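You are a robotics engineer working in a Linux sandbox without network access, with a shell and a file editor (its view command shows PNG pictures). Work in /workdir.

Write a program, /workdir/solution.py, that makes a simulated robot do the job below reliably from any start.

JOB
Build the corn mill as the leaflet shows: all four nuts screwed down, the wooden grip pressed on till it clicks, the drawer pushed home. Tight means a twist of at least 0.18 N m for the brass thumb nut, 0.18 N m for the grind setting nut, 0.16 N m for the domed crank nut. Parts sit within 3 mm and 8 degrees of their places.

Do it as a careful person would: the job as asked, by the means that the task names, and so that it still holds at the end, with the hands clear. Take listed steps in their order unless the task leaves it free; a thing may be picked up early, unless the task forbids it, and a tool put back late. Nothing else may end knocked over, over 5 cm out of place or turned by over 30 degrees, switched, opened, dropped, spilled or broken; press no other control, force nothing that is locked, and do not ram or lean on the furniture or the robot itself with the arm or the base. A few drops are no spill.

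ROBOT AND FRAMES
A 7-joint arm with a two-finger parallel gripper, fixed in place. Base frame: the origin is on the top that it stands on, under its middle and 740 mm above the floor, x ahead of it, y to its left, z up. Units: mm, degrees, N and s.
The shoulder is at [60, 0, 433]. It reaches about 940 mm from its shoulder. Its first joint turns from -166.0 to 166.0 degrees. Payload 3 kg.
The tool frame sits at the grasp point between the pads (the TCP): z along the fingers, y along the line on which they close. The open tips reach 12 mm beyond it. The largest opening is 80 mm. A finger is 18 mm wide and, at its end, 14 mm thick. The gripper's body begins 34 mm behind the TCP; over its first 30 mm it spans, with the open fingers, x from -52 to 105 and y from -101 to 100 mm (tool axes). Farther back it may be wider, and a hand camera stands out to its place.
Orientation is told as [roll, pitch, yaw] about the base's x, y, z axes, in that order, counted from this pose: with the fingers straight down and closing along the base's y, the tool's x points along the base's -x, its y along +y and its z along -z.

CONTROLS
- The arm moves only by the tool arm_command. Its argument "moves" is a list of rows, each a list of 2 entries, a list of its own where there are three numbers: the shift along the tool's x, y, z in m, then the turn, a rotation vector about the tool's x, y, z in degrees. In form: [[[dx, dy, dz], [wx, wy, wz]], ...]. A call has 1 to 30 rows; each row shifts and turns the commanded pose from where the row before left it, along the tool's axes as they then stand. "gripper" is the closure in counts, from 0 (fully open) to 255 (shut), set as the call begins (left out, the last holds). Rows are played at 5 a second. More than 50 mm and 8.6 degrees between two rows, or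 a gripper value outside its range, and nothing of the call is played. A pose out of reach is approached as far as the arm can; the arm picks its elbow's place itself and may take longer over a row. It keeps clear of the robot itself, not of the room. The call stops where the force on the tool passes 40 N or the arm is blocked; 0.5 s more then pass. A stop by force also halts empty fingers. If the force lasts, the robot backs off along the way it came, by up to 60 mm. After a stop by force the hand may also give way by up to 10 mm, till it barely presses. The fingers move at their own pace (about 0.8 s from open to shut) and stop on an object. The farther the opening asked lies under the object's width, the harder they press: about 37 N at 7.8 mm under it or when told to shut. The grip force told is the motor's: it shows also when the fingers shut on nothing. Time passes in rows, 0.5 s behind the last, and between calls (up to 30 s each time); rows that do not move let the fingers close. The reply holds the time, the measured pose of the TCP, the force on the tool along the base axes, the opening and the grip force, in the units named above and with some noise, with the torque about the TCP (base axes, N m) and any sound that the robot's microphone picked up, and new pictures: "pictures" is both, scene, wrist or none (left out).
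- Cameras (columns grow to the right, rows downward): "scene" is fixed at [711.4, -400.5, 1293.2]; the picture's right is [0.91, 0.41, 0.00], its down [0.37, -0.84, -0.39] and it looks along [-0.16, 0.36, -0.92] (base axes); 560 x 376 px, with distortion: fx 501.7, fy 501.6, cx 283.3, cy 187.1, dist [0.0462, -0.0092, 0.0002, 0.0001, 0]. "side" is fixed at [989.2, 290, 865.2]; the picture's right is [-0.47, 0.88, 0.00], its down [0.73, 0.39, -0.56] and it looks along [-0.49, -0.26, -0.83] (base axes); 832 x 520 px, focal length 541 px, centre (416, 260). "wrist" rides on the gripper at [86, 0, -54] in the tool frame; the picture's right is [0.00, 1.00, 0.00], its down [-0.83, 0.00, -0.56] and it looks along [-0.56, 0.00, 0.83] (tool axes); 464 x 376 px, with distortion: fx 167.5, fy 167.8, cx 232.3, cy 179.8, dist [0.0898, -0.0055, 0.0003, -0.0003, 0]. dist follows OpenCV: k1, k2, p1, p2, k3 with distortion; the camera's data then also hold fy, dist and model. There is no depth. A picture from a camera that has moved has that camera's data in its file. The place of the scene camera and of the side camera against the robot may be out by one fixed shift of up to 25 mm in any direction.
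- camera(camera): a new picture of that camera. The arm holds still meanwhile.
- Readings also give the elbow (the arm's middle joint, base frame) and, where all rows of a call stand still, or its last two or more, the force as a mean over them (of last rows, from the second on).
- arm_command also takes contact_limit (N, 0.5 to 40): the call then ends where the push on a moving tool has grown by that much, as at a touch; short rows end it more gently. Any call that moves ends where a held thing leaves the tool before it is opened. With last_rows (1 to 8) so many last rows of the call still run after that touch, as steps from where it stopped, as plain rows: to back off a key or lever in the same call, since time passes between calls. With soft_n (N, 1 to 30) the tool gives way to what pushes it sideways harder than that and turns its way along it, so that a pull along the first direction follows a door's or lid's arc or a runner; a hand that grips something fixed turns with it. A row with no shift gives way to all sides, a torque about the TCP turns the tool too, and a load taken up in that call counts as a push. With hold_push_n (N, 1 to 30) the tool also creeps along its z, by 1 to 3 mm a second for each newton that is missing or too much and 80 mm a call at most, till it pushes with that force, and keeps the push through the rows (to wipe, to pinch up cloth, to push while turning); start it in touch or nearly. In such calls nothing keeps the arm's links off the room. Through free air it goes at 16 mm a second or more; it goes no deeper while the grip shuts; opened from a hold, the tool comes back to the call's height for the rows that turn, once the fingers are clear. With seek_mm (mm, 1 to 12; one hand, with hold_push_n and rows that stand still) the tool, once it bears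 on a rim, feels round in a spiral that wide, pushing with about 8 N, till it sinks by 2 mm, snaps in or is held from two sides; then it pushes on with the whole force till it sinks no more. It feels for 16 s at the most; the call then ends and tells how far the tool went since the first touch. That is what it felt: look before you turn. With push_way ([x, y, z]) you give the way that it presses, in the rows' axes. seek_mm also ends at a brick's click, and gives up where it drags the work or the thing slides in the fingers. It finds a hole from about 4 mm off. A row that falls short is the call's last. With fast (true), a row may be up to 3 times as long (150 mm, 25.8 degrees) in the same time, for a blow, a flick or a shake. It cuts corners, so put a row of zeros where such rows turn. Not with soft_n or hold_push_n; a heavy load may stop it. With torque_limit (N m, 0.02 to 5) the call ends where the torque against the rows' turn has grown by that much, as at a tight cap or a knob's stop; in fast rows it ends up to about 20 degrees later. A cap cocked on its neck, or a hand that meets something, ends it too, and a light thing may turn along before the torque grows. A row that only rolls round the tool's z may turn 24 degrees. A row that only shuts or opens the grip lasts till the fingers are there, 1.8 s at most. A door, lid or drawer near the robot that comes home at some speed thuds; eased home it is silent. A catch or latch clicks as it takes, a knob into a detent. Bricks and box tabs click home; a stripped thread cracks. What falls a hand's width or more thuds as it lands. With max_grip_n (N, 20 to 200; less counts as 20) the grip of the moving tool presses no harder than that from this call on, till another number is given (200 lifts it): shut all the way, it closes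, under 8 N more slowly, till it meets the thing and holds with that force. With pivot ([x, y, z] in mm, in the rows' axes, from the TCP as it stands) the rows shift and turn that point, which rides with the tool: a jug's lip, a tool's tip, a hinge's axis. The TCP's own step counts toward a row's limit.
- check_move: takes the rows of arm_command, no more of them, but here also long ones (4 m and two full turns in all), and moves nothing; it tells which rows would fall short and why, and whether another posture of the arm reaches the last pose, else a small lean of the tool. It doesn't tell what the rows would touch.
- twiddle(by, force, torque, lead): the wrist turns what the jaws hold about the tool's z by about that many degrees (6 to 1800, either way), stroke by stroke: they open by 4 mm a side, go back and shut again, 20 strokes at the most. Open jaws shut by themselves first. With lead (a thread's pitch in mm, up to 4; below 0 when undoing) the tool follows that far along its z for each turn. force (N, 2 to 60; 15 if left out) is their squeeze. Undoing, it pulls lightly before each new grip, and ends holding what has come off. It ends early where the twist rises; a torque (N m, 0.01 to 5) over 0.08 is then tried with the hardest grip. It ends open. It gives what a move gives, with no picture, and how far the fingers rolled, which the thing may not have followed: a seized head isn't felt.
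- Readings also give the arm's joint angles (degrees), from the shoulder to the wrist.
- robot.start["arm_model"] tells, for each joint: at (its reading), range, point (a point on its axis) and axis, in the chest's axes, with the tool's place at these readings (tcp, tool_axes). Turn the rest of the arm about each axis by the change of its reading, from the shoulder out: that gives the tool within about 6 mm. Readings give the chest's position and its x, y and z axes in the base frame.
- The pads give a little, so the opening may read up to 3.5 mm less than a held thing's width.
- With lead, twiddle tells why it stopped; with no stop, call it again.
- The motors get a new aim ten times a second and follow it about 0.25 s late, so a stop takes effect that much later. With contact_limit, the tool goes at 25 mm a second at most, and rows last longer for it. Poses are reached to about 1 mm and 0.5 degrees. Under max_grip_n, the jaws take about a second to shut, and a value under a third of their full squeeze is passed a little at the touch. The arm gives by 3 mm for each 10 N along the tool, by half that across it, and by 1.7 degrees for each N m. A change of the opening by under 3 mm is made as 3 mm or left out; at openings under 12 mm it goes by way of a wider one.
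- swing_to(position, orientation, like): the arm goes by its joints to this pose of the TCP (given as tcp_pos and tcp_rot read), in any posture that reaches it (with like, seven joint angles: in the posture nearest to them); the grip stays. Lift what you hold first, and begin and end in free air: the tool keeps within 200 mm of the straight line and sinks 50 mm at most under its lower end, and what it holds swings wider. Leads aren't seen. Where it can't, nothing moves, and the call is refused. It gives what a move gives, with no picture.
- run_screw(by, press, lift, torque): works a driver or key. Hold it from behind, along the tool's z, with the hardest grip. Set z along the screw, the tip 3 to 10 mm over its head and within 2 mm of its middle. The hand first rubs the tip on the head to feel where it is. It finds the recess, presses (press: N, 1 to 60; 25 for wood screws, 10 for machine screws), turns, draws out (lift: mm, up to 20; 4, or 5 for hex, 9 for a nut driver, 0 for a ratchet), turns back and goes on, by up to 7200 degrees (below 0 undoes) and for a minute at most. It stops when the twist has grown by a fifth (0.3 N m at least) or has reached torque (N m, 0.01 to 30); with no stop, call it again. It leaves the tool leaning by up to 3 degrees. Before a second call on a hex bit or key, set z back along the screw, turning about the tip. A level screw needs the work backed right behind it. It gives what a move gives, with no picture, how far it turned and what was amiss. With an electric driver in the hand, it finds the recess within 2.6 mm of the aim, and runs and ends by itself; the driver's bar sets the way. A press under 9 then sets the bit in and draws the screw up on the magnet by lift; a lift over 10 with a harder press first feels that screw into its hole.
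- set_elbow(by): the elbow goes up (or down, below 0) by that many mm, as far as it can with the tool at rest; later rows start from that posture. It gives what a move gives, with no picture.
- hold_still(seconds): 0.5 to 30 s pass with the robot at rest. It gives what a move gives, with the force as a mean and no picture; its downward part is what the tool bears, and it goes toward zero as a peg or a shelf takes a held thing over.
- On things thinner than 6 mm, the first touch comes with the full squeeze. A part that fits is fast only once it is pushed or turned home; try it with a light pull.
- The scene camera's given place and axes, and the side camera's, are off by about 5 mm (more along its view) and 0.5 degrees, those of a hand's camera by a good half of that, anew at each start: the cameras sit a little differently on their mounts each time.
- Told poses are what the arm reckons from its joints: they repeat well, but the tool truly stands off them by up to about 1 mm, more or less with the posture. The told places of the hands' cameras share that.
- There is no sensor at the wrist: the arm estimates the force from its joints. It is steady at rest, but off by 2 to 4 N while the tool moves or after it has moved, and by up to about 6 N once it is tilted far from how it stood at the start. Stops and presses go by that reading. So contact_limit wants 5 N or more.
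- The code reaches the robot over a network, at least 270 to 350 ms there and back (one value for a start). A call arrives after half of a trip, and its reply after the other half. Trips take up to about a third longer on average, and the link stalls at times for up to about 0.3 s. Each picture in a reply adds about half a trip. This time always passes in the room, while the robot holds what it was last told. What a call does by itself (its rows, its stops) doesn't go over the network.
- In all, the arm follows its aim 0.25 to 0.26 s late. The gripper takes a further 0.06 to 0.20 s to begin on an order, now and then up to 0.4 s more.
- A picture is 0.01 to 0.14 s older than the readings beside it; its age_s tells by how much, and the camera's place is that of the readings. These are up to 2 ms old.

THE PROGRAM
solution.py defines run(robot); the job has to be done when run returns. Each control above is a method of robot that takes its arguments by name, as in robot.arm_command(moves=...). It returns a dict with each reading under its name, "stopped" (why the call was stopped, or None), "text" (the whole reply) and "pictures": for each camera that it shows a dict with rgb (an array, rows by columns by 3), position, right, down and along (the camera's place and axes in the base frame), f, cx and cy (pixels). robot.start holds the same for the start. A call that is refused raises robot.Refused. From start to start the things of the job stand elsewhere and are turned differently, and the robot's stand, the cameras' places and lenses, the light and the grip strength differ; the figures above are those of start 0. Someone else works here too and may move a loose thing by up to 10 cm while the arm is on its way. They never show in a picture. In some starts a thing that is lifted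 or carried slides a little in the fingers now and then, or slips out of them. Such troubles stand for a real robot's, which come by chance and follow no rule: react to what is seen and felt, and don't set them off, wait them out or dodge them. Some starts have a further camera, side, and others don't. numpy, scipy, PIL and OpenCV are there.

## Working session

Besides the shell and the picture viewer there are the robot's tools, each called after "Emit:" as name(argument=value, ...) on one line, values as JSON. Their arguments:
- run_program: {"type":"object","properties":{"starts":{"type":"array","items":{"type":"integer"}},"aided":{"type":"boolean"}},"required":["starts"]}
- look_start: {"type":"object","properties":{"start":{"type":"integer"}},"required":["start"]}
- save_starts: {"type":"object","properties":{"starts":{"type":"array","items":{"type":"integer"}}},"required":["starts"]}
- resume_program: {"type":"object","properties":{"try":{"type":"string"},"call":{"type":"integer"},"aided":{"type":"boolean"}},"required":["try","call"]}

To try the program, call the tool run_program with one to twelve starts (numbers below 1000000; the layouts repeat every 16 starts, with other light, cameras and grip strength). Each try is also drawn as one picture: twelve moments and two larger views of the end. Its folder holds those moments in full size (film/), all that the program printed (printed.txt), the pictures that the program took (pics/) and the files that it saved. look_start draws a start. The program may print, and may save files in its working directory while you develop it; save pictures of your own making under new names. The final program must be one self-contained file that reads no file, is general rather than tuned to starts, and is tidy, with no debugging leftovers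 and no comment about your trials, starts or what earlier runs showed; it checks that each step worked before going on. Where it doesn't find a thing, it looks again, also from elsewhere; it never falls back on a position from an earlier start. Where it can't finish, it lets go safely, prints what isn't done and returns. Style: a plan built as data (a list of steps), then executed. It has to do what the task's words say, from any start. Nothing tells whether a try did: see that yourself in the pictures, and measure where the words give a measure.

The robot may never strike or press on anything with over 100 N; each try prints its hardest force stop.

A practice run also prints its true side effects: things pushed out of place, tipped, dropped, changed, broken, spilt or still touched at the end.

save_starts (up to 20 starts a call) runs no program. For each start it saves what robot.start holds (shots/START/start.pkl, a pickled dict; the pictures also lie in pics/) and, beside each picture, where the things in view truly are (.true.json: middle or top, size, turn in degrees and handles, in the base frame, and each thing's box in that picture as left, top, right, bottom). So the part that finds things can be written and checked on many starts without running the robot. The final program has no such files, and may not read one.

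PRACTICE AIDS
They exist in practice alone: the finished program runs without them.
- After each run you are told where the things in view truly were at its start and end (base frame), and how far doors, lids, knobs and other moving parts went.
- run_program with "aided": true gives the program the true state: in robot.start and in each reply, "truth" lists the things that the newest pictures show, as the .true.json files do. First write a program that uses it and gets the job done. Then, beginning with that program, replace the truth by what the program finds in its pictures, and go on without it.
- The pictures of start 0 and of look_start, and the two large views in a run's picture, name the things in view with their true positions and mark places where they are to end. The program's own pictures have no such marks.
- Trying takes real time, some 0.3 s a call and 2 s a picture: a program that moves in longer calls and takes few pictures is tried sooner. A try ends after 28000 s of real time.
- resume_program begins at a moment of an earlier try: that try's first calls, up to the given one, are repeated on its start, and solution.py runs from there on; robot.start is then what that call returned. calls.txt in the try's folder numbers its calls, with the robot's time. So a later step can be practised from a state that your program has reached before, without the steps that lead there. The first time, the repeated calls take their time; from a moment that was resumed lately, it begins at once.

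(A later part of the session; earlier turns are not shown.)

View /workdir/dev/ov.png

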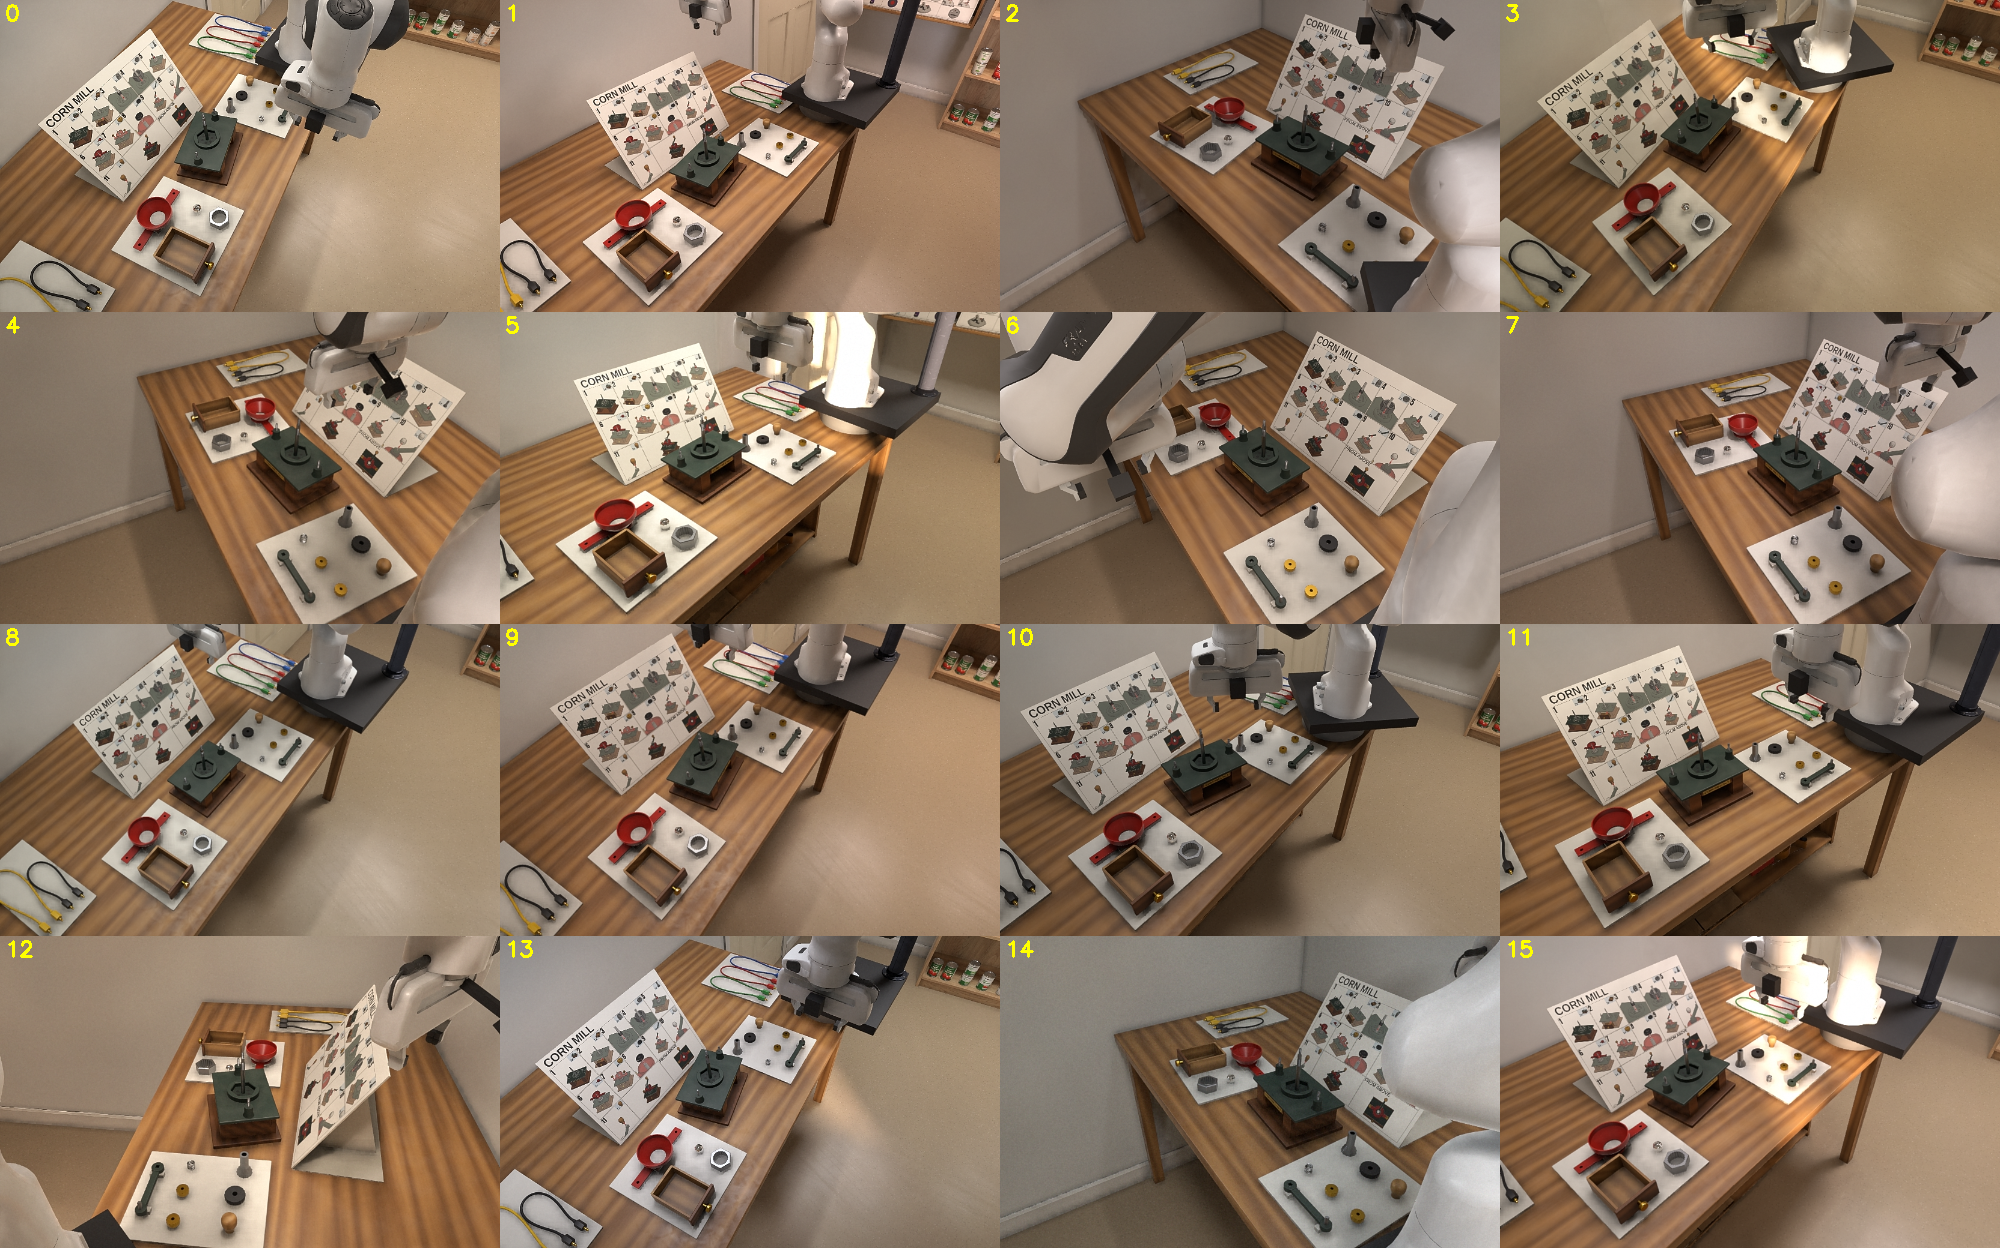

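```bash
cd /workdir; cat > dev/lib0.py <<'E'
import numpy as np, pickle, json
from scipy.spatial.transform import Rotation as Rot
R0=np.diag([-1.,1,-1])
def rot(rpy): return Rot.from_euler('xyz',rpy,degrees=True).as_matrix()@R0
def rpy(R): return Rot.from_matrix(R@R0).as_euler('xyz',degrees=True)
CAMP=np.array([86.,0,-54]); CAMA=np.array([-.56,0,.83])
class A:
    def __init__(s,robot):
        s.r=robot; s.last=robot.start; s.log=[]; s.n=0
    def note(s,rep,tag=''):
        if 'tcp_pos' in rep: s.last=rep
        s.n+=1
        print(s.n,tag,'t',rep.get('time_s'),rep.get('tcp_pos'),rep.get('tcp_rot'),'F',rep.get('wrist_force'),'M',rep.get('moment'),'w',rep.get('gripper_width'),rep.get('grasp_force'),'J',rep.get('joint angles'),rep.get('stopped'))
        s.log.append((tag,rep)); return rep
    @property
    def p(s): return np.array(s.last['tcp_pos'],float)
    @property
    def R(s): return rot(s.last['tcp_rot'])
    def rows(s,p,R,step=40,turn=7):
        p0,Ra=s.p,s.R
        rv=Rot.from_matrix(Ra.T@R).as_rotvec()
        n=max(1,int(np.ceil(np.linalg.norm(p-p0)/step)),int(np.ceil(np.degrees(np.linalg.norm(rv))/turn)))
        out=[]
        for i in range(n):
            Ri=Ra@Rot.from_rotvec(rv*i/n).as_matrix()
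            out.append([(Ri.T@(p-p0)/n/1000).tolist(),np.degrees(rv/n).tolist()])
        return out
    def go(s,p,R=None,step=40,turn=7,tag='go',**kw):
        p=np.array(p,float); R=s.R if R is None else R
        rows=s.rows(p,R,step,turn)
        for i in range(0,len(rows),30):
            k=dict(kw)
            if i+30<len(rows): k.pop('pictures',None)
            rep=s.note(s.r.arm_command(moves=rows[i:i+30],**k),tag)
            if rep['stopped']: break
        return rep
    def look(s,target,dist,R,tag='look'):
        cam=np.array(target,float)-R@CAMA*dist
        s.go(cam-R@CAMP,R)
        return s.note(s.r.camera(camera='wrist'),tag)
    def save(s):
        pickle.dump(s.log,open('log.pkl','wb'))
E
cat > dev/p1.py <<'E'
def run(robot):
    a=A(robot)
    print(robot.start.keys()); print(robot.start.get('truth'))
    a.go([549,-150,380],rot([0,0,-90]))
    # leaflet
    R=rot([0,-25,-90])
    print(R@CAMA)
    for x in (690,610,550,480,410):
        a.look([x,-345,205],135,R)
    R=rot([0,-10,-90])
    for x in (410,480,550,620,690):
        a.look([x,-312,130],190,R)
    a.go(a.p+[0,30,100])
    print(a.last['text'])
    print(a.log[-2][1].keys(), a.log[-2][1]['text'])
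    a.save()
E
cat dev/lib0.py dev/p1.py > solution.py
python3 - <<'E'
exec(open('/workdir/dev/lib0.py').read())
for R,t,d in((rot([0,-25,-90]),[550,-345,205],135),(rot([0,-10,-90]),[550,-312,130],190)):
    cam=np.array(t)-R@CAMA*d
    print(R@CAMA,cam,cam-R@CAMP,R[:,2])
import pickle,cv2
s=pickle.load(open('/workdir/shots/5/start.pkl','rb'))
# triangulate leaflet corners
im=s['pictures']['side']['rgb'][...,::-1]
cv2.imwrite('/workdir/dev/t.png',cv2.resize(im[30:330,100:450],None,fx=4,fy=4,interpolation=cv2.INTER_CUBIC))
E
```

```text
[ 1.39332990e-16 -8.58305518e-01 -5.15569237e-01] [ 550.         -229.12875507  274.60184695] [ 550.         -329.89261089  262.00639696] [ 5.55111512e-17 -4.22618262e-01 -9.06307787e-01]
[ 1.16295862e-16 -6.95620329e-01 -7.20147456e-01] [ 550.         -179.83213746  266.82801655] [ 550.         -273.90260581  228.58214116] [ 2.77555756e-17 -1.73648178e-01 -9.84807753e-01]
```

View /workdir/dev/t.png

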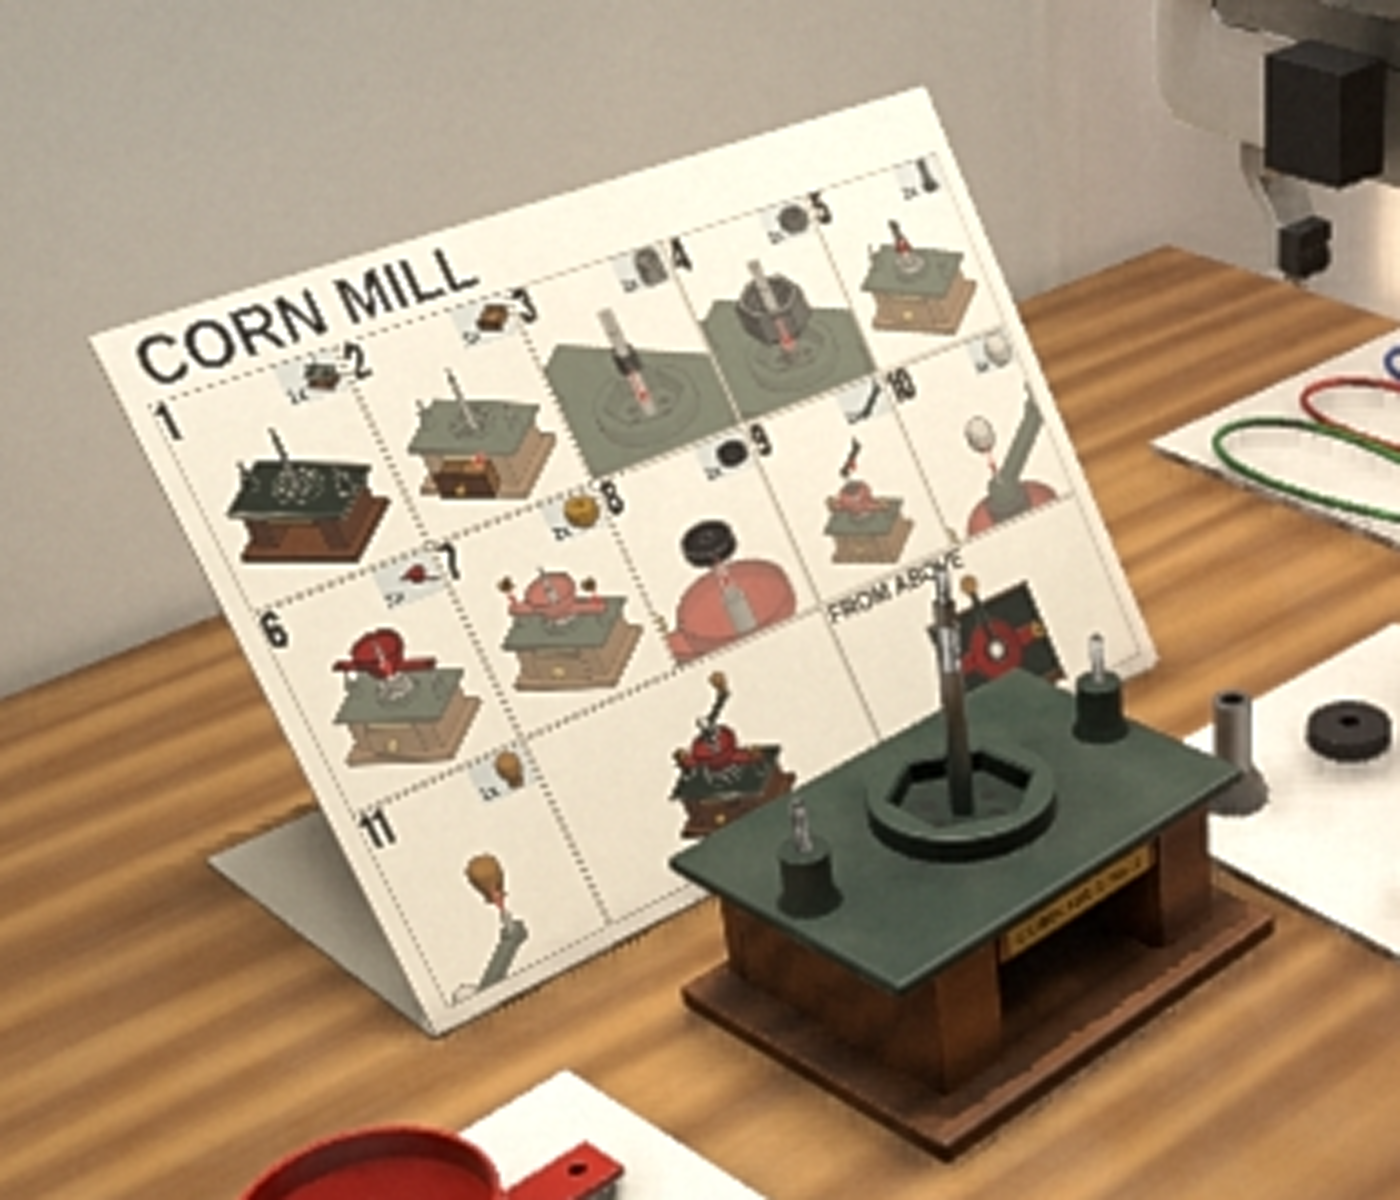

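```bash
cd /workdir; cat > dev/p1.py <<'E'
def run(robot):
    a=A(robot)
    print(robot.start.keys()); print(robot.start.get('truth'))
    a.go([549,-150,380],rot([0,0,-90]))
    # leaflet
    R=rot([0,-15,-90])
    for x in (700,625,550,475,400):
        a.look([x,-385,182],125,R)
    R=rot([0,0,-90])
    for x in (400,475,550,625,700):
        a.look([x,-335,112],135,R)
    R=rot([0,15,-90])
    for x in (700,550,420):
        a.look([x,-288,48],140,R)
    a.go(a.p+[0,0,200])
    a.go([574,-125,330],rot([0,0,-90]))
    a.look([574,-125,160],140,rot([0,0,-90]))
    a.look([574,-50,50],190,rot([0,-15,-90]))
    a.go([574,0,300])
    a.go([574,-125,300],rot([0,0,0]))
    a.look([574,-125,130],170,rot([0,34,0]))
    print(a.last['text'])
    print(a.log[-2][1].keys(), a.log[-2][1]['text'])
    a.save()
E
cat dev/lib0.py dev/p1.py > solution.py
python3 - <<'E'
exec(open('/workdir/dev/lib0.py').read())
n=np.array([0,265,193.]);n/=np.linalg.norm(n)
for R,t,d in((rot([0,-15,-90]),[550,-385,182],125),(rot([0,0,-90]),[550,-335,112],135),(rot([0,15,-90]),[550,-288,48],140),(rot([0,0,-90]),[574,-125,160],140),(rot([0,-15,-90]),[574,-50,50],190),(rot([0,34,0]),[574,-125,130],170)):
    cam=np.array(t)-R@CAMA*d
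    tcp=cam-R@CAMP
    print((R@CAMA).round(2),cam.round(),tcp.round(),'tip clearance',(tcp+12*R[:,2]-[0,-253,0])@n,'body',[(tcp+R@[x,0,-34]).round() for x in(-52,105)])
E
```

```text
[ 0.   -0.76 -0.66] [ 550. -291.  264.] [ 550. -388.  234.] tip clearance 19.755110552065627 body [array([ 550., -429.,  280.]), array([ 550., -277.,  240.])]
[ 0.   -0.56 -0.83] [ 550. -259.  224.] [ 550. -345.  170.] tip clearance 18.35588035035512 body [array([ 550., -397.,  204.]), array([ 550., -240.,  204.])]
[ 0.   -0.33 -0.95] [ 550. -242.  181.] [ 550. -311.  106.] tip clearance 10.918353975173789 body [array([ 550., -370.,  125.]), array([ 550., -219.,  166.])]
[ 0.   -0.56 -0.83] [574. -47. 276.] [ 574. -133.  222.] tip clearance 221.07219363702524 body [array([ 574., -185.,  256.]), array([574., -28., 256.])]
[ 0.   -0.76 -0.66] [574.  94. 175.] [574.  -3. 145.] tip clearance 277.6793620136103 body [array([574., -45., 191.]), array([574., 107., 151.])]
[ 0.  0. -1.] [ 574. -125.  300.] [ 615. -125.  207.] tip clearance 219.68313640085415 body [array([ 677., -125.,  206.]), array([ 547., -125.,  294.])]
```

```bash
cd /workdir; cat > dev/p1.py <<'E'
def run(robot):
    a=A(robot)
    print(robot.start.keys()); print(robot.start.get('truth'))
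    a.go([549,-150,380],rot([0,0,-90]))
    # leaflet
    R=rot([0,-15,-90])
    for x in (700,625,550,475,400):
        a.look([x,-385,182],135,R)
    R=rot([0,-8,-90])
    for x in (400,475,550,625,700):
        a.look([x,-335,118],158,R)
    R=rot([0,0,-90])
    for x in (700,550,420):
        a.look([x,-295,48],225,R)
    a.go(a.p+[0,0,200])
    a.go([574,-125,330],rot([0,0,-90]))
    a.look([574,-125,160],140,rot([0,0,-90]))
    a.go([574,0,250])
    a.look([574,-50,50],190,rot([0,-15,-90]))
    a.go([574,0,300])
    a.go([574,-125,300],rot([0,0,0]))
    a.look([574,-125,130],180,rot([0,34,0]))
    a.go([574,-125,330],rot([0,0,0]))
    for t in ([412,-17,16],[412,-132,40],[342,-121,16],[272,-121,27],[342,-16,16],[385,49,30],[293,49,30]):
        R=rot([0,20,0])
        a.go([t[0],t[1],250],R)
        a.look(t,150,R)
        a.go(a.p+[0,0,100])
    a.go([400,0,330]); a.go([780,0,330],rot([0,0,0]))
    for t in ([785,-40,19],[781,30,20],[859,-121,35],[900,13,30]):
        R=rot([0,0,0])
        a.go([t[0],t[1],200],R)
        a.look(t,150 if t[0]<800 else 180,R)
        a.go(a.p+[0,0,100])
    print(a.last['text'])
    print(a.log[-2][1].keys(), a.log[-2][1]['text'])
    a.save()
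E
cat dev/lib0.py dev/p1.py > solution.py
```

```text
(no output)
```

Emit:
run_program(starts=[5], aided=true)

```text
start 5: the program ran to its end; ended at 118 s after 85 calls; force stops 1, the hardest at 40 N; side effects: none; picture: runs/003_start5/film.png
truly, at the start (base frame, mm): corn mill body middle [574.0, -125.0, 96.0], turned -177.0 degrees; meal drawer middle [907.0, 13.0, 31.0], turned -177.0 degrees; burr spring middle [412.0, -17.0, 16.0], turned 180.0 degrees; ring burr middle [781.0, 30.0, 20.0], turned -177.0 degrees; cone burr middle [412.0, -132.0, 35.0], turned 180.0 degrees; mill hopper middle [859.0, -121.0, 35.0], turned -177.0 degrees; mill crank middle [339.0, 49.0, 32.0], turned 180.0 degrees; brass thumb nut middle [342.0, -16.0, 16.0], turned 180.0 degrees; brass thumb nut middle [272.0, -16.0, 16.0], turned 180.0 degrees; grind setting nut middle [342.0, -121.0, 16.0], turned 180.0 degrees; domed crank nut middle [785.0, -40.0, 19.0], turned -177.0 degrees; wooden crank grip middle [272.0, -121.0, 27.0], turned 180.0 degrees; mill crank board middle [342.0, -51.0, 9.0], turned 180.0 degrees; corn mill leaflet middle [549.0, -349.0, 133.0], turned 180.0 degrees
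truly, at the end (base frame, mm): corn mill body middle [574.0, -125.0, 96.0], turned -177.0 degrees; meal drawer middle [907.0, 13.0, 31.0], turned -177.0 degrees; burr spring middle [412.0, -17.0, 16.0], turned 180.0 degrees; ring burr middle [781.0, 30.0, 20.0], turned -177.0 degrees; cone burr middle [412.0, -132.0, 35.0], turned 180.0 degrees; mill hopper middle [859.0, -121.0, 35.0], turned -177.0 degrees; mill crank middle [339.0, 49.0, 32.0], turned 180.0 degrees; brass thumb nut middle [342.0, -16.0, 16.0], turned 180.0 degrees; brass thumb nut middle [272.0, -16.0, 16.0], turned 180.0 degrees; grind setting nut middle [342.0, -121.0, 16.0], turned 180.0 degrees; domed crank nut middle [785.0, -40.0, 19.0], turned -177.0 degrees; wooden crank grip middle [330.0, -74.0, 27.0], turned -177.0 degrees; mill hopper board middle [856.0, -51.0, 7.0], turned -177.0 degrees; black hose plug middle [1082.0, -158.0, 16.0], turned -126.0 degrees; black hose plug middle [1120.0, -158.0, 16.0], turned -53.0 degrees; yellow hose plug middle [1158.0, -157.0, 16.0], turned -103.0 degrees
 J [-1.4, 60.4, -2.4, 76.0, 2.4, 43.9, -4.4] None
72 look t None None None F None M None w None None J None None
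73 go t 101.4 [786.3, -41.1, 189.8] [-0.4, 0.1, 0.2] F [-2.1, 1.0, -0.8] M [-0.04, -0.36, 0.16] w 80.0 0.0 J [-1.1, 48.8, -2.7, 81.0, 2.0, 50.4, -4.3] None
74 go t 102.7 [780.7, 29.5, 199.7] [-0.1, -0.1, 0.1] F [-1.5, -2.2, -2.0] M [0.19, -0.33, 0.14] w 80.0 0.1 J [3.9, 46.6, -1.9, 83.5, 1.7, 49.8, 1.4] None
75 go t 104.2 [784.0, 30.8, 91.4] [0.0, -0.1, -0.3] F [-2.3, 0.9, -2.4] M [-0.03, -0.37, 0.0] w 80.0 0.0 J [3.7, 59.4, -1.6, 77.7, 2.0, 42.8, 1.7] None
76 look t None None None F None M None w None None J None None
77 go t 106.2 [783.4, 30.1, 190.3] [0.3, 0.1, -0.3] F [-2.7, -0.5, -1.5] M [0.0, -0.38, 0.08] w 80.0 0.1 J [3.6, 48.1, -1.6, 82.3, 1.9, 49.8, 1.6] None
78 go t 108.4 [857.9, -120.6, 199.7] [0.2, 0.0, 0.3] F [-2.9, 1.5, -0.7] M [-0.08, -0.4, 0.16] w 80.0 0.1 J [-8.1, 77.6, -1.8, 26.6, 1.9, 75.9, -9.3] None
79 go t 109.6 [846.1, -120.7, 132.3] [-0.1, -0.4, -0.2] F [-3.0, 0.2, -0.9] M [-0.11, -0.44, 0.16] w 80.0 0.1 J [-8.5, 74.0, -0.4, 43.2, 0.4, 62.4, -8.6] None
80 look t None None None F None M None w None None J None None
81 go t 111.7 [846.0, -121.0, 231.1] [-0.1, -0.3, -0.2] F [-1.3, 1.1, -1.7] M [-0.08, -0.19, -0.01] w 80.0 0.1 J [-8.5, 62.8, -0.5, 49.0, 0.4, 67.8, -8.7] None
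82 go t 113.7 [863.1, -76.3, 219.9] [-0.2, 0.1, -0.3] F [-2.2, 0.6, -1.3] M [-0.02, -0.36, 0.07] w 80.0 0.1 J [-5.5, 73.8, 0.3, 30.5, -0.5, 75.8, -5.0] None
83 go t 115.7 [865.2, -60.8, 204.6] [-0.2, -0.1, -0.2] F [-1.6, 1.0, -1.4] M [-0.09, -0.27, 0.16] w 80.0 0.1 J [-4.3, 77.2, -0.1, 26.6, -0.1, 76.1, -4.0] None
84 look t None None None F None M None w None None J None None
85 go t 117.7 [863.6, -60.4, 293.9] [-0.2, -0.4, -0.3] F [-0.5, 0.6, -2.9] M [-0.03, -0.21, -0.03] w 80.0 0.0 J [-4.0, 70.3, -0.8, 26.2, 0.5, 83.0, -4.1] None
time_s: 117.7
tcp_pos: [863.6, -60.4, 293.9]
tcp_rot: [-0.2, -0.4, -0.3]
wrist_force: [-0.5, 0.6, -2.9]
moment: [-0.03, -0.21, -0.03]
gripper_width: 80.0
grasp_force: 0.0
joint angles: [-4.0, 70.3, -0.8, 26.2, 0.5, 83.0, -4.1]
elbow: [383.9, -24.0, 462.0]
out of reach, approached as far as the arm can: row 3 (row 3: the arm is stretched; short by 11.0 mm and 0.0 degrees)
joints allow a turn about the tool's z of: [120.0, -210.0]
chest position: [0.1, 0.1, 433.0]
chest axes: [[1.0, 0.0, 0.0], [0.0, 1.0, 0.0], [0.0, 0.0, 1.0]]
stops so far: 1, the hardest at 40 N
dict_keys(['stopped', 'text', 'taken', 'truth', 'pictures']) taken
```

```bash
cd /workdir; ls runs/003_start5 runs/003_start5/pics | head -100; cut -c1-230 runs/003_start5/printed.txt | grep -v "look t"; head -20 runs/003_start5/calls.txt
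```

```text
runs/003_start5:
calls.txt
film
film.png
log.pkl
pics
printed.txt
solution.py

runs/003_start5/pics:
000_scene.json
000_scene.png
000_side.json
000_side.png
000_wrist.json
000_wrist.png
004_wrist.json
004_wrist.png
006_wrist.json
006_wrist.png
008_wrist.json
008_wrist.png
011_wrist.json
011_wrist.png
013_wrist.json
013_wrist.png
015_wrist.json
015_wrist.png
018_wrist.json
018_wrist.png
020_wrist.json
020_wrist.png
022_wrist.json
022_wrist.png
025_wrist.json
025_wrist.png
027_wrist.json
027_wrist.png
029_wrist.json
029_wrist.png
032_wrist.json
032_wrist.png
037_wrist.json
037_wrist.png
040_wrist.json
040_wrist.png
046_wrist.json
046_wrist.png
051_wrist.json
051_wrist.png
056_wrist.json
056_wrist.png
061_wrist.json
061_wrist.png
066_wrist.json
066_wrist.png
071_wrist.json
071_wrist.png
076_wrist.json
076_wrist.png
081_wrist.json
081_wrist.png
088_wrist.json
088_wrist.png
093_wrist.json
093_wrist.png
098_wrist.json
098_wrist.png
103_wrist.json
103_wrist.png
dict_keys(['stopped', 'text', 'time_s', 'tcp_pos', 'tcp_rot', 'wrist_force', 'moment', 'gripper_width', 'grasp_force', 'joint angles', 'elbow', 'chest position', 'chest axes', 'truth', 'pictures', 'arm_model'])
[{'name': 'corn mill body', 'centre': [574.0, -125.0, 96.0], 'size': [200.0, 160.0, 192.0], 'yaw': -177.0, 'tilt': 0, 'foot_top_z': [0.0, 193.0]}, {'name': 'meal drawer', 'centre': [907.0, 13.0, 31.0], 'size': [100.0, 144.0, 46.0]
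1 go t 3.3 [548.9, -150.9, 380.8] [0.1, 0.3, -90.1] F [-0.3, 0.2, -1.4] M [0.03, -0.09, 0.1] w 80.0 0.0 J [-14.4, -2.8, -2.8, 129.7, 0.2, 53.1, 72.8] None
2 go t 6.0 [695.4, -374.6, 243.1] [-0.7, -14.6, -89.7] F [-4.0, -0.4, -0.9] M [-0.07, -0.55, 0.13] w 80.0 0.0 J [-20.2, 43.1, -10.1, 85.6, -8.9, 45.9, 68.4] stopped in row 8: the force on the tool passed its limit at 40 N (the rea
4 go t 7.9 [624.3, -378.7, 242.0] [0.0, -15.1, -90.3] F [-1.4, 0.6, 1.0] M [0.16, -0.16, 0.03] w 80.0 0.0 J [-20.8, 33.3, -12.4, 103.6, -10.5, 36.4, 67.6] None
6 go t 10.4 [551.4, -381.4, 240.6] [-0.2, -15.1, -89.7] F [-1.6, -0.8, -1.9] M [0.11, -0.47, 0.13] w 80.0 0.0 J [-21.8, 25.3, -14.9, 118.1, -12.6, 29.3, 65.4] None
8 go t 12.4 [474.9, -380.0, 240.4] [0.6, -14.9, -90.1] F [-3.2, -1.5, 0.4] M [0.11, -0.37, 0.13] w 80.0 0.0 J [-23.4, 17.4, -18.1, 131.6, -15.0, 22.4, 63.2] None
10 go t 14.2 [399.8, -380.0, 240.4] [-0.2, -15.0, -89.9] F [-2.5, -0.4, -0.5] M [0.01, -0.34, 0.19] w 80.0 0.0 J [-24.7, 10.7, -23.0, 142.1, -20.1, 18.1, 61.6] None
12 go t 16.0 [400.8, -321.6, 194.5] [-0.2, -8.2, -90.0] F [-2.7, 1.8, -1.8] M [-0.17, -0.33, 0.22] w 80.0 0.1 J [-26.2, 13.3, -16.3, 146.6, -9.6, 15.5, 57.3] None
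14 go t 18.5 [474.2, -321.6, 194.1] [0.1, -7.7, -90.2] F [-1.3, -1.1, -0.6] M [0.09, -0.15, 0.02] w 80.0 0.1 J [-25.9, 19.4, -11.0, 135.5, -7.1, 20.9, 60.6] None
16 go t 20.3 [550.0, -321.9, 192.8] [-0.4, -8.0, -89.7] F [-2.0, 0.0, -1.6] M [-0.11, -0.31, 0.18] w 80.0 0.1 J [-22.6, 26.9, -9.7, 122.2, -5.8, 27.5, 63.6] None
18 go t 22.1 [624.7, -322.5, 195.4] [0.1, -8.3, -90.4] F [-3.5, 0.8, -1.4] M [-0.27, -0.47, 0.2] w 80.0 0.2 J [-20.4, 34.8, -8.8, 107.5, -4.2, 34.2, 66.3] None
20 go t 23.9 [699.9, -320.6, 194.2] [0.2, -7.7, -89.9] F [-1.7, -0.2, -1.8] M [-0.02, -0.28, 0.13] w 80.0 0.1 J [-19.3, 44.8, -7.5, 89.1, -2.5, 43.0, 67.2] None
22 go t 25.7 [699.7, -255.8, 181.5] [0.2, -0.5, -89.9] F [-1.1, 1.4, -0.9] M [-0.2, -0.25, 0.15] w 80.0 0.0 J [-20.5, 42.7, -1.5, 93.7, 0.9, 43.2, 67.8] None
24 go t 27.8 [550.4, -254.5, 180.6] [0.2, 0.2, -89.8] F [-1.2, -0.8, -2.5] M [0.16, -0.21, 0.09] w 80.0 0.1 J [-24.8, 24.9, -2.5, 126.5, 2.9, 28.6, 60.2] None
26 go t 30.1 [420.1, -254.9, 181.2] [-0.2, 0.4, -90.2] F [-2.1, -1.0, -1.8] M [0.19, -0.15, 0.12] w 80.0 0.0 J [-29.6, 12.6, -5.1, 148.0, 4.0, 19.8, 51.8] None
28 go t 32.5 [420.0, -254.0, 381.8] [-0.4, -0.1, -90.3] F [-3.7, -0.5, -2.6] M [0.0, -0.46, 0.1] w 80.0 0.1 J [-31.0, -14.7, -4.0, 142.5, -1.6, 52.4, 56.4] None
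29 go t 34.8 [574.5, -123.9, 329.8] [0.2, 0.4, -89.9] F [-1.7, 0.1, -1.2] M [-0.03, -0.26, 0.08] w 80.0 0.0 J [-20.7, 4.3, 7.1, 129.3, -0.2, 46.3, 76.4] None
30 go t 36.2 [574.1, -133.2, 222.8] [0.1, 0.0, -89.9] F [-1.6, -0.7, -3.7] M [0.23, -0.29, 0.07] w 80.0 0.0 J [-20.1, 16.8, 5.3, 131.4, -2.8, 31.8, 77.4] None
32 go t 38.5 [573.4, 0.1, 249.8] [0.1, -0.1, -90.0] F [-1.3, 0.0, -1.6] M [0.06, -0.23, -0.04] w 80.0 0.1 J [-9.5, 11.1, 9.4, 134.8, -3.4, 34.2, 92.5] None
33 go t 39.9 [574.4, -3.9, 144.3] [-0.3, -14.9, -90.0] F [-3.1, -0.1, -2.5] M [0.01, -0.42, 0.29] w 80.0 0.0 J [6.7, 26.7, -5.6, 131.0, -29.1, 26.1, 118.3] None
35 go t 42.1 [572.5, 0.2, 300.7] [-0.2, -14.9, -90.0] F [-2.2, 0.0, -0.9] M [0.05, -0.48, 0.13] w 80.0 0.2 J [9.6, 5.7, -6.2, 132.5, -20.4, 44.8, 108.4] None
36 go t 45.8 [574.7, -124.9, 300.0] [0.0, 0.2, 0.1] F [-2.8, 1.1, -2.0] M [-0.11, -0.27, 0.17] w 80.0 0.0 J [-6.6, 7.5, -7.0, 130.2, 1.2, 42.5, -14.7] None
37 go t 47.8 [615.6, -125.1, 217.7] [0.0, 33.8, -0.1] F [-1.0, 1.3, 0.1] M [0.1, -0.12, -0.04] w 80.0 0.0 J [-5.3, 39.4, -6.6, 91.5, -2.2, 82.5, -10.6] None
39 go t 50.2 [574.0, -124.3, 329.9] [-0.5, -0.1, 0.0] F [-1.4, -0.5, -2.3] M [0.07, -0.18, 0.0] w 80.0 0.0 J [-6.5, 4.2, -7.1, 129.5, 0.1, 46.1, -13.6] None
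40 go t 52.2 [410.9, -16.7, 251.6] [0.1, 20.0, -0.2] F [-0.6, 1.1, -2.1] M [-0.02, -0.04, 0.1] w 80.0 0.3 J [-0.9, -3.8, -1.6, 150.9, -0.9, 52.9, -1.6] None
41 go t 54.0 [438.0, -16.5, 80.9] [0.1, 20.3, 0.4] F [-1.9, -1.1, -0.3] M [0.13, -0.21, -0.04] w 80.0 0.0 J [-0.8, 28.6, -1.3, 142.1, -0.2, 29.6, -2.2] None
43 go t 56.0 [438.1, -16.5, 181.5] [0.3, 20.0, 0.4] F [-1.1, 1.6, -2.8] M [-0.03, -0.12, 0.12] w 80.0 0.1 J [-0.7, 11.0, -1.5, 146.1, -0.4, 42.9, -2.3] None
44 go t 58.4 [412.6, -131.2, 249.7] [0.0, 20.2, -0.2] F [-0.7, -0.3, -1.6] M [0.08, -0.11, -0.07] w 80.0 0.0 J [-8.5, -0.2, -9.6, 146.9, -7.8, 52.9, -12.2] None
45 go t 60.3 [437.6, -131.9, 105.6] [-0.2, 20.0, 0.3] F [-3.5, 2.8, -0.9] M [-0.25, -0.23, 0.29] w 80.0 0.2 J [-8.9, 25.9, -7.9, 140.3, -4.5, 33.2, -12.7] None
47 go t 62.3 [437.5, -132.1, 205.8] [-0.2, 19.9, 0.3] F [-0.2, 0.9, -2.0] M [0.0, -0.11, -0.06] w 80.0 0.1 J [-8.0, 9.4, -9.2, 143.1, -6.3, 46.7, -12.5] None
48 go t 63.9 [342.2, -120.9, 249.6] [0.1, 20.0, -0.1] F [-2.6, -0.6, -1.2] M [0.25, -0.17, -0.15] w 80.0 0.1 J [-9.8, -11.1, -11.0, 159.6, -11.4, 50.8, -11.4] None
49 go t 65.9 [367.9, -121.1, 81.8] [0.2, 20.1, -0.1] F [-0.9, 0.8, -1.1] M [-0.04, -0.06, 0.08] w 80.0 0.1 J [-10.0, 25.5, -8.5, 151.2, -6.1, 22.9, -12.1] None
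51 go t 67.9 [367.8, -120.6, 182.5] [0.1, 19.9, 0.0] F [-2.0, 0.7, -1.4] M [-0.07, -0.26, 0.04] w 80.0 0.1 J [-8.6, 4.9, -10.5, 155.7, -8.7, 38.7, -11.5] None
52 go t 69.3 [271.9, -120.7, 249.7] [0.1, 19.8, -0.1] F [-2.3, 1.1, -1.8] M [0.06, -0.07, 0.03] w 80.0 0.1 J [-13.8, -23.5, -13.4, 171.0, -17.4, 51.5, -12.0] None
53 go t 71.0 [297.3, -121.7, 92.4] [0.0, 20.4, -0.1] F [0.3, 1.3, -3.0] M [0.04, 0.15, 0.12] w 80.0 0.0 J [-12.1, 19.9, -11.8, 162.6, -13.9, 17.1, -9.8] None
55 go t 73.0 [297.0, -122.0, 192.1] [-0.1, 20.0, -0.2] F [-0.5, -0.1, -2.4] M [0.08, 0.02, -0.04] w 80.0 0.0 J [-11.4, -5.6, -13.8, 167.3, -16.0, 37.5, -10.4] None
56 go t 75.4 [341.7, -16.1, 250.1] [0.3, 20.2, 0.5] F [-1.7, 0.2, -2.1] M [0.02, -0.25, 0.23] w 80.0 0.0 J [0.6, -14.5, -3.8, 163.1, -2.3, 51.6, -1.5] None
57 go t 77.5 [367.2, -16.5, 81.2] [-0.3, 20.3, -0.2] F [-2.7, 0.6, -2.5] M [0.05, -0.22, 0.09] w 80.0 0.1 J [0.7, 24.2, -2.7, 154.4, 0.3, 21.7, -2.2] None
59 go t 79.5 [367.1, -16.7, 181.3] [-0.4, 20.0, -0.2] F [-2.0, 1.0, -1.8] M [0.01, -0.18, 0.09] w 80.0 0.0 J [1.4, 2.7, -4.0, 159.1, -1.8, 38.3, -1.0] None
60 go t 81.1 [385.2, 48.6, 250.5] [0.0, 20.0, -0.1] F [-1.6, -0.4, -2.4] M [0.17, -0.14, -0.06] w 80.0 0.1 J [6.4, -7.1, 1.0, 155.1, 3.5, 51.9, 4.9] None
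61 go t 82.8 [411.4, 49.3, 95.4] [0.1, 20.2, -0.1] F [-0.7, 1.7, -1.6] M [-0.13, -0.15, 0.11] w 80.0 0.1 J [6.1, 24.2, 1.3, 147.3, 4.5, 28.6, 3.0] None
63 go t 84.9 [410.1, 49.8, 195.7] [0.1, 20.0, -0.1] F [-1.0, 0.8, -0.8] M [-0.13, -0.22, -0.1] w 80.0 0.1 J [6.2, 5.5, 1.0, 151.0, 3.6, 43.3, 4.3] None
64 go t 86.5 [293.5, 47.9, 249.5] [0.1, 19.8, -0.1] F [0.3, 0.3, -2.5] M [0.26, -0.07, -0.08] w 80.0 0.1 J [7.8, -23.3, 2.3, 171.3, 5.4, 51.6, 5.7] None
65 go t 88.2 [318.5, 49.0, 96.0] [-0.1, 20.5, 0.3] F [-2.4, 1.0, -0.1] M [0.11, -0.36, 0.1] w 80.0 0.0 J [7.9, 18.6, 2.4, 162.7, 7.9, 19.1, 2.1] None
67 go t 90.3 [317.9, 49.7, 196.2] [-0.2, 20.1, 0.4] F [-1.5, 0.6, -0.7] M [0.14, -0.24, -0.09] w 80.0 0.0 J [8.4, -6.4, 1.4, 167.3, 5.1, 39.2, 4.9] None
68 go t 92.9 [399.9, 0.1, 328.2] [-0.3, 20.3, 0.3] F [-2.1, 0.9, -0.7] M [0.02, -0.23, -0.04] w 80.0 0.0 J [3.0, -15.5, -2.9, 149.3, -1.1, 66.5, 0.7] None
69 go t 95.8 [780.8, -0.9, 330.6] [0.3, 0.3, -0.3] F [-3.0, 0.7, -1.5] M [-0.25, -0.45, 0.09] w 80.0 0.0 J [1.7, 36.5, -2.5, 80.4, 2.0, 63.5, -0.8] None
70 go t 97.4 [785.8, -40.1, 200.3] [0.1, -0.3, 0.2] F [-2.7, 0.5, -1.6] M [-0.12, -0.4, 0.22] w 80.0 0.0 J [-1.3, 47.5, -2.5, 81.8, 2.5, 50.5, -4.7] None
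71 go t 99.0 [786.5, -41.4, 89.9] [-0.4, 0.2, 0.2] F [-2.8, 1.4, -1.3] M [-0.02, -0.37, 0.01] w 80.0 0.2 J [-1.4, 60.4, -2.4, 76.0, 2.4, 43.9, -4.4] None
73 go t 101.4 [786.3, -41.1, 189.8] [-0.4, 0.1, 0.2] F [-2.1, 1.0, -0.8] M [-0.04, -0.36, 0.16] w 80.0 0.0 J [-1.1, 48.8, -2.7, 81.0, 2.0, 50.4, -4.3] None
74 go t 102.7 [780.7, 29.5, 199.7] [-0.1, -0.1, 0.1] F [-1.5, -2.2, -2.0] M [0.19, -0.33, 0.14] w 80.0 0.1 J [3.9, 46.6, -1.9, 83.5, 1.7, 49.8, 1.4] None
75 go t 104.2 [784.0, 30.8, 91.4] [0.0, -0.1, -0.3] F [-2.3, 0.9, -2.4] M [-0.03, -0.37, 0.0] w 80.0 0.0 J [3.7, 59.4, -1.6, 77.7, 2.0, 42.8, 1.7] None
77 go t 106.2 [783.4, 30.1, 190.3] [0.3, 0.1, -0.3] F [-2.7, -0.5, -1.5] M [0.0, -0.38, 0.08] w 80.0 0.1 J [3.6, 48.1, -1.6, 82.3, 1.9, 49.8, 1.6] None
78 go t 108.4 [857.9, -120.6, 199.7] [0.2, 0.0, 0.3] F [-2.9, 1.5, -0.7] M [-0.08, -0.4, 0.16] w 80.0 0.1 J [-8.1, 77.6, -1.8, 26.6, 1.9, 75.9, -9.3] None
79 go t 109.6 [846.1, -120.7, 132.3] [-0.1, -0.4, -0.2] F [-3.0, 0.2, -0.9] M [-0.11, -0.44, 0.16] w 80.0 0.1 J [-8.5, 74.0, -0.4, 43.2, 0.4, 62.4, -8.6] None
81 go t 111.7 [846.0, -121.0, 231.1] [-0.1, -0.3, -0.2] F [-1.3, 1.1, -1.7] M [-0.08, -0.19, -0.01] w 80.0 0.1 J [-8.5, 62.8, -0.5, 49.0, 0.4, 67.8, -8.7] None
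82 go t 113.7 [863.1, -76.3, 219.9] [-0.2, 0.1, -0.3] F [-2.2, 0.6, -1.3] M [-0.02, -0.36, 0.07] w 80.0 0.1 J [-5.5, 73.8, 0.3, 30.5, -0.5, 75.8, -5.0] None
83 go t 115.7 [865.2, -60.8, 204.6] [-0.2, -0.1, -0.2] F [-1.6, 1.0, -1.4] M [-0.09, -0.27, 0.16] w 80.0 0.1 J [-4.3, 77.2, -0.1, 26.6, -0.1, 76.1, -4.0] None
85 go t 117.7 [863.6, -60.4, 293.9] [-0.2, -0.4, -0.3] F [-0.5, 0.6, -2.9] M [-0.03, -0.21, -0.03] w 80.0 0.0 J [-4.0, 70.3, -0.8, 26.2, 0.5, 83.0, -4.1] None
time_s: 117.7
tcp_pos: [863.6, -60.4, 293.9]
tcp_rot: [-0.2, -0.4, -0.3]
wrist_force: [-0.5, 0.6, -2.9]
moment: [-0.03, -0.21, -0.03]
gripper_width: 80.0
grasp_force: 0.0
joint angles: [-4.0, 70.3, -0.8, 26.2, 0.5, 83.0, -4.1]
elbow: [383.9, -24.0, 462.0]
out of reach, approached as far as the arm can: row 3 (row 3: the arm is stretched; short by 11.0 mm and 0.0 degrees)
joints allow a turn about the tool's z of: [120.0, -210.0]
chest position: [0.1, 0.1, 433.0]
chest axes: [[1.0, 0.0, 0.0], [0.0, 1.0, 0.0], [0.0, 0.0, 1.0]]
stops so far: 1, the hardest at 40 N
dict_keys(['stopped', 'text', 'taken', 'truth', 'pictures']) taken
1 3.3 s arm_command
2 6.0 s arm_command
3 6.4 s camera
4 7.9 s arm_command
5 8.2 s camera
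6 10.4 s arm_command
7 10.8 s camera
8 12.4 s arm_command
9 12.8 s camera
10 14.2 s arm_command
11 14.6 s camera
12 16.0 s arm_command
13 16.4 s camera
14 18.5 s arm_command
15 18.9 s camera
16 20.3 s arm_command
17 20.7 s camera
18 22.1 s arm_command
19 22.5 s camera
20 23.9 s arm_command
```

View /workdir/runs/003_start5/film.png

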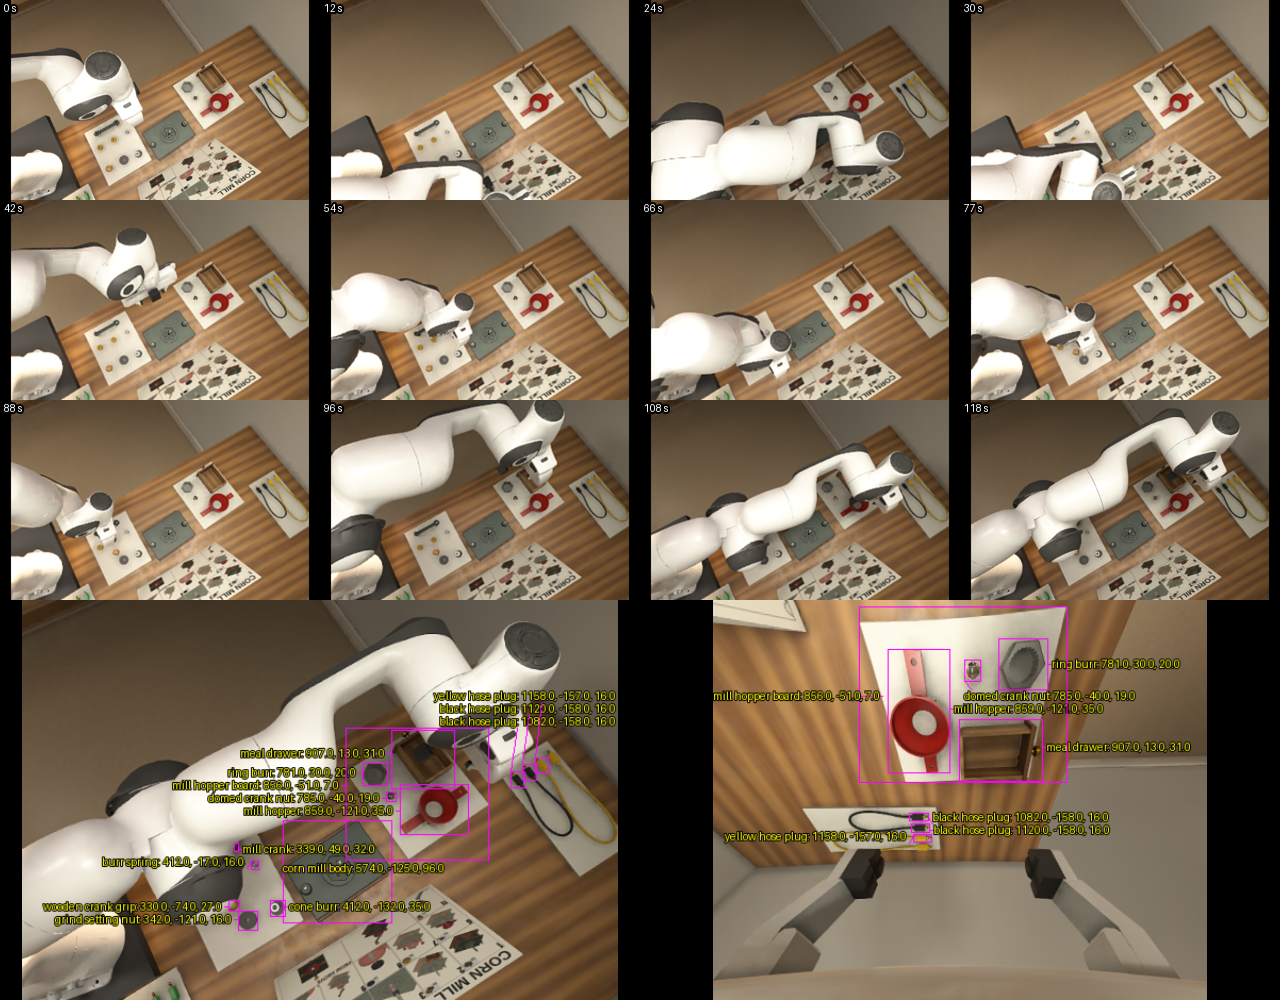

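```bash
cd /workdir; grep -m1 "stopped in" runs/003_start5/printed.txt; cat > dev/mont.py <<'E'
import sys,cv2,numpy as np
# usage: mont.py out cols scale rot crop(x0,y0,x1,y1|-) files...
out,cols,sc,rot,crop=sys.argv[1:6]; cols=int(cols); sc=float(sc)
ims=[]
for f in sys.argv[6:]:
    im=cv2.imread(f)
    if crop!='-':
        x0,y0,x1,y1=map(int,crop.split(',')); im=im[y0:y1,x0:x1]
    if rot=='1': im=im[::-1,::-1]
    im=cv2.resize(im,None,fx=sc,fy=sc,interpolation=cv2.INTER_CUBIC)
    if ims: im=cv2.resize(im,ims[0].shape[1::-1])
    cv2.putText(im,f.split('/')[-1][:-4],(5,18),0,0.55,(255,255,0),2)
    ims.append(im)
while len(ims)%cols: ims.append(ims[0]*0)
cv2.imwrite(out,np.vstack([np.hstack(ims[r:r+cols]) for r in range(0,len(ims),cols)]))
E
P=runs/003_start5/pics; python3 dev/mont.py dev/t.png 3 2.6 1 110,80,350,290 $P/{004,006,008,011,013,027,025,022,020}_wrist.png; python3 dev/mont.py dev/t2.png 3 2.6 1 110,80,350,290 $P/{018,015,029,032,037,040,046,051,056}_wrist.png
```

```text
2 go t 6.0 [695.4, -374.6, 243.1] [-0.7, -14.6, -89.7] F [-4.0, -0.4, -0.9] M [-0.07, -0.55, 0.13] w 80.0 0.0 J [-20.2, 43.1, -10.1, 85.6, -8.9, 45.9, 68.4] stopped in row 8: the force on the tool passed its limit at 40 N (the readings are from after the stop); the commanded pose is now the measured one
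```

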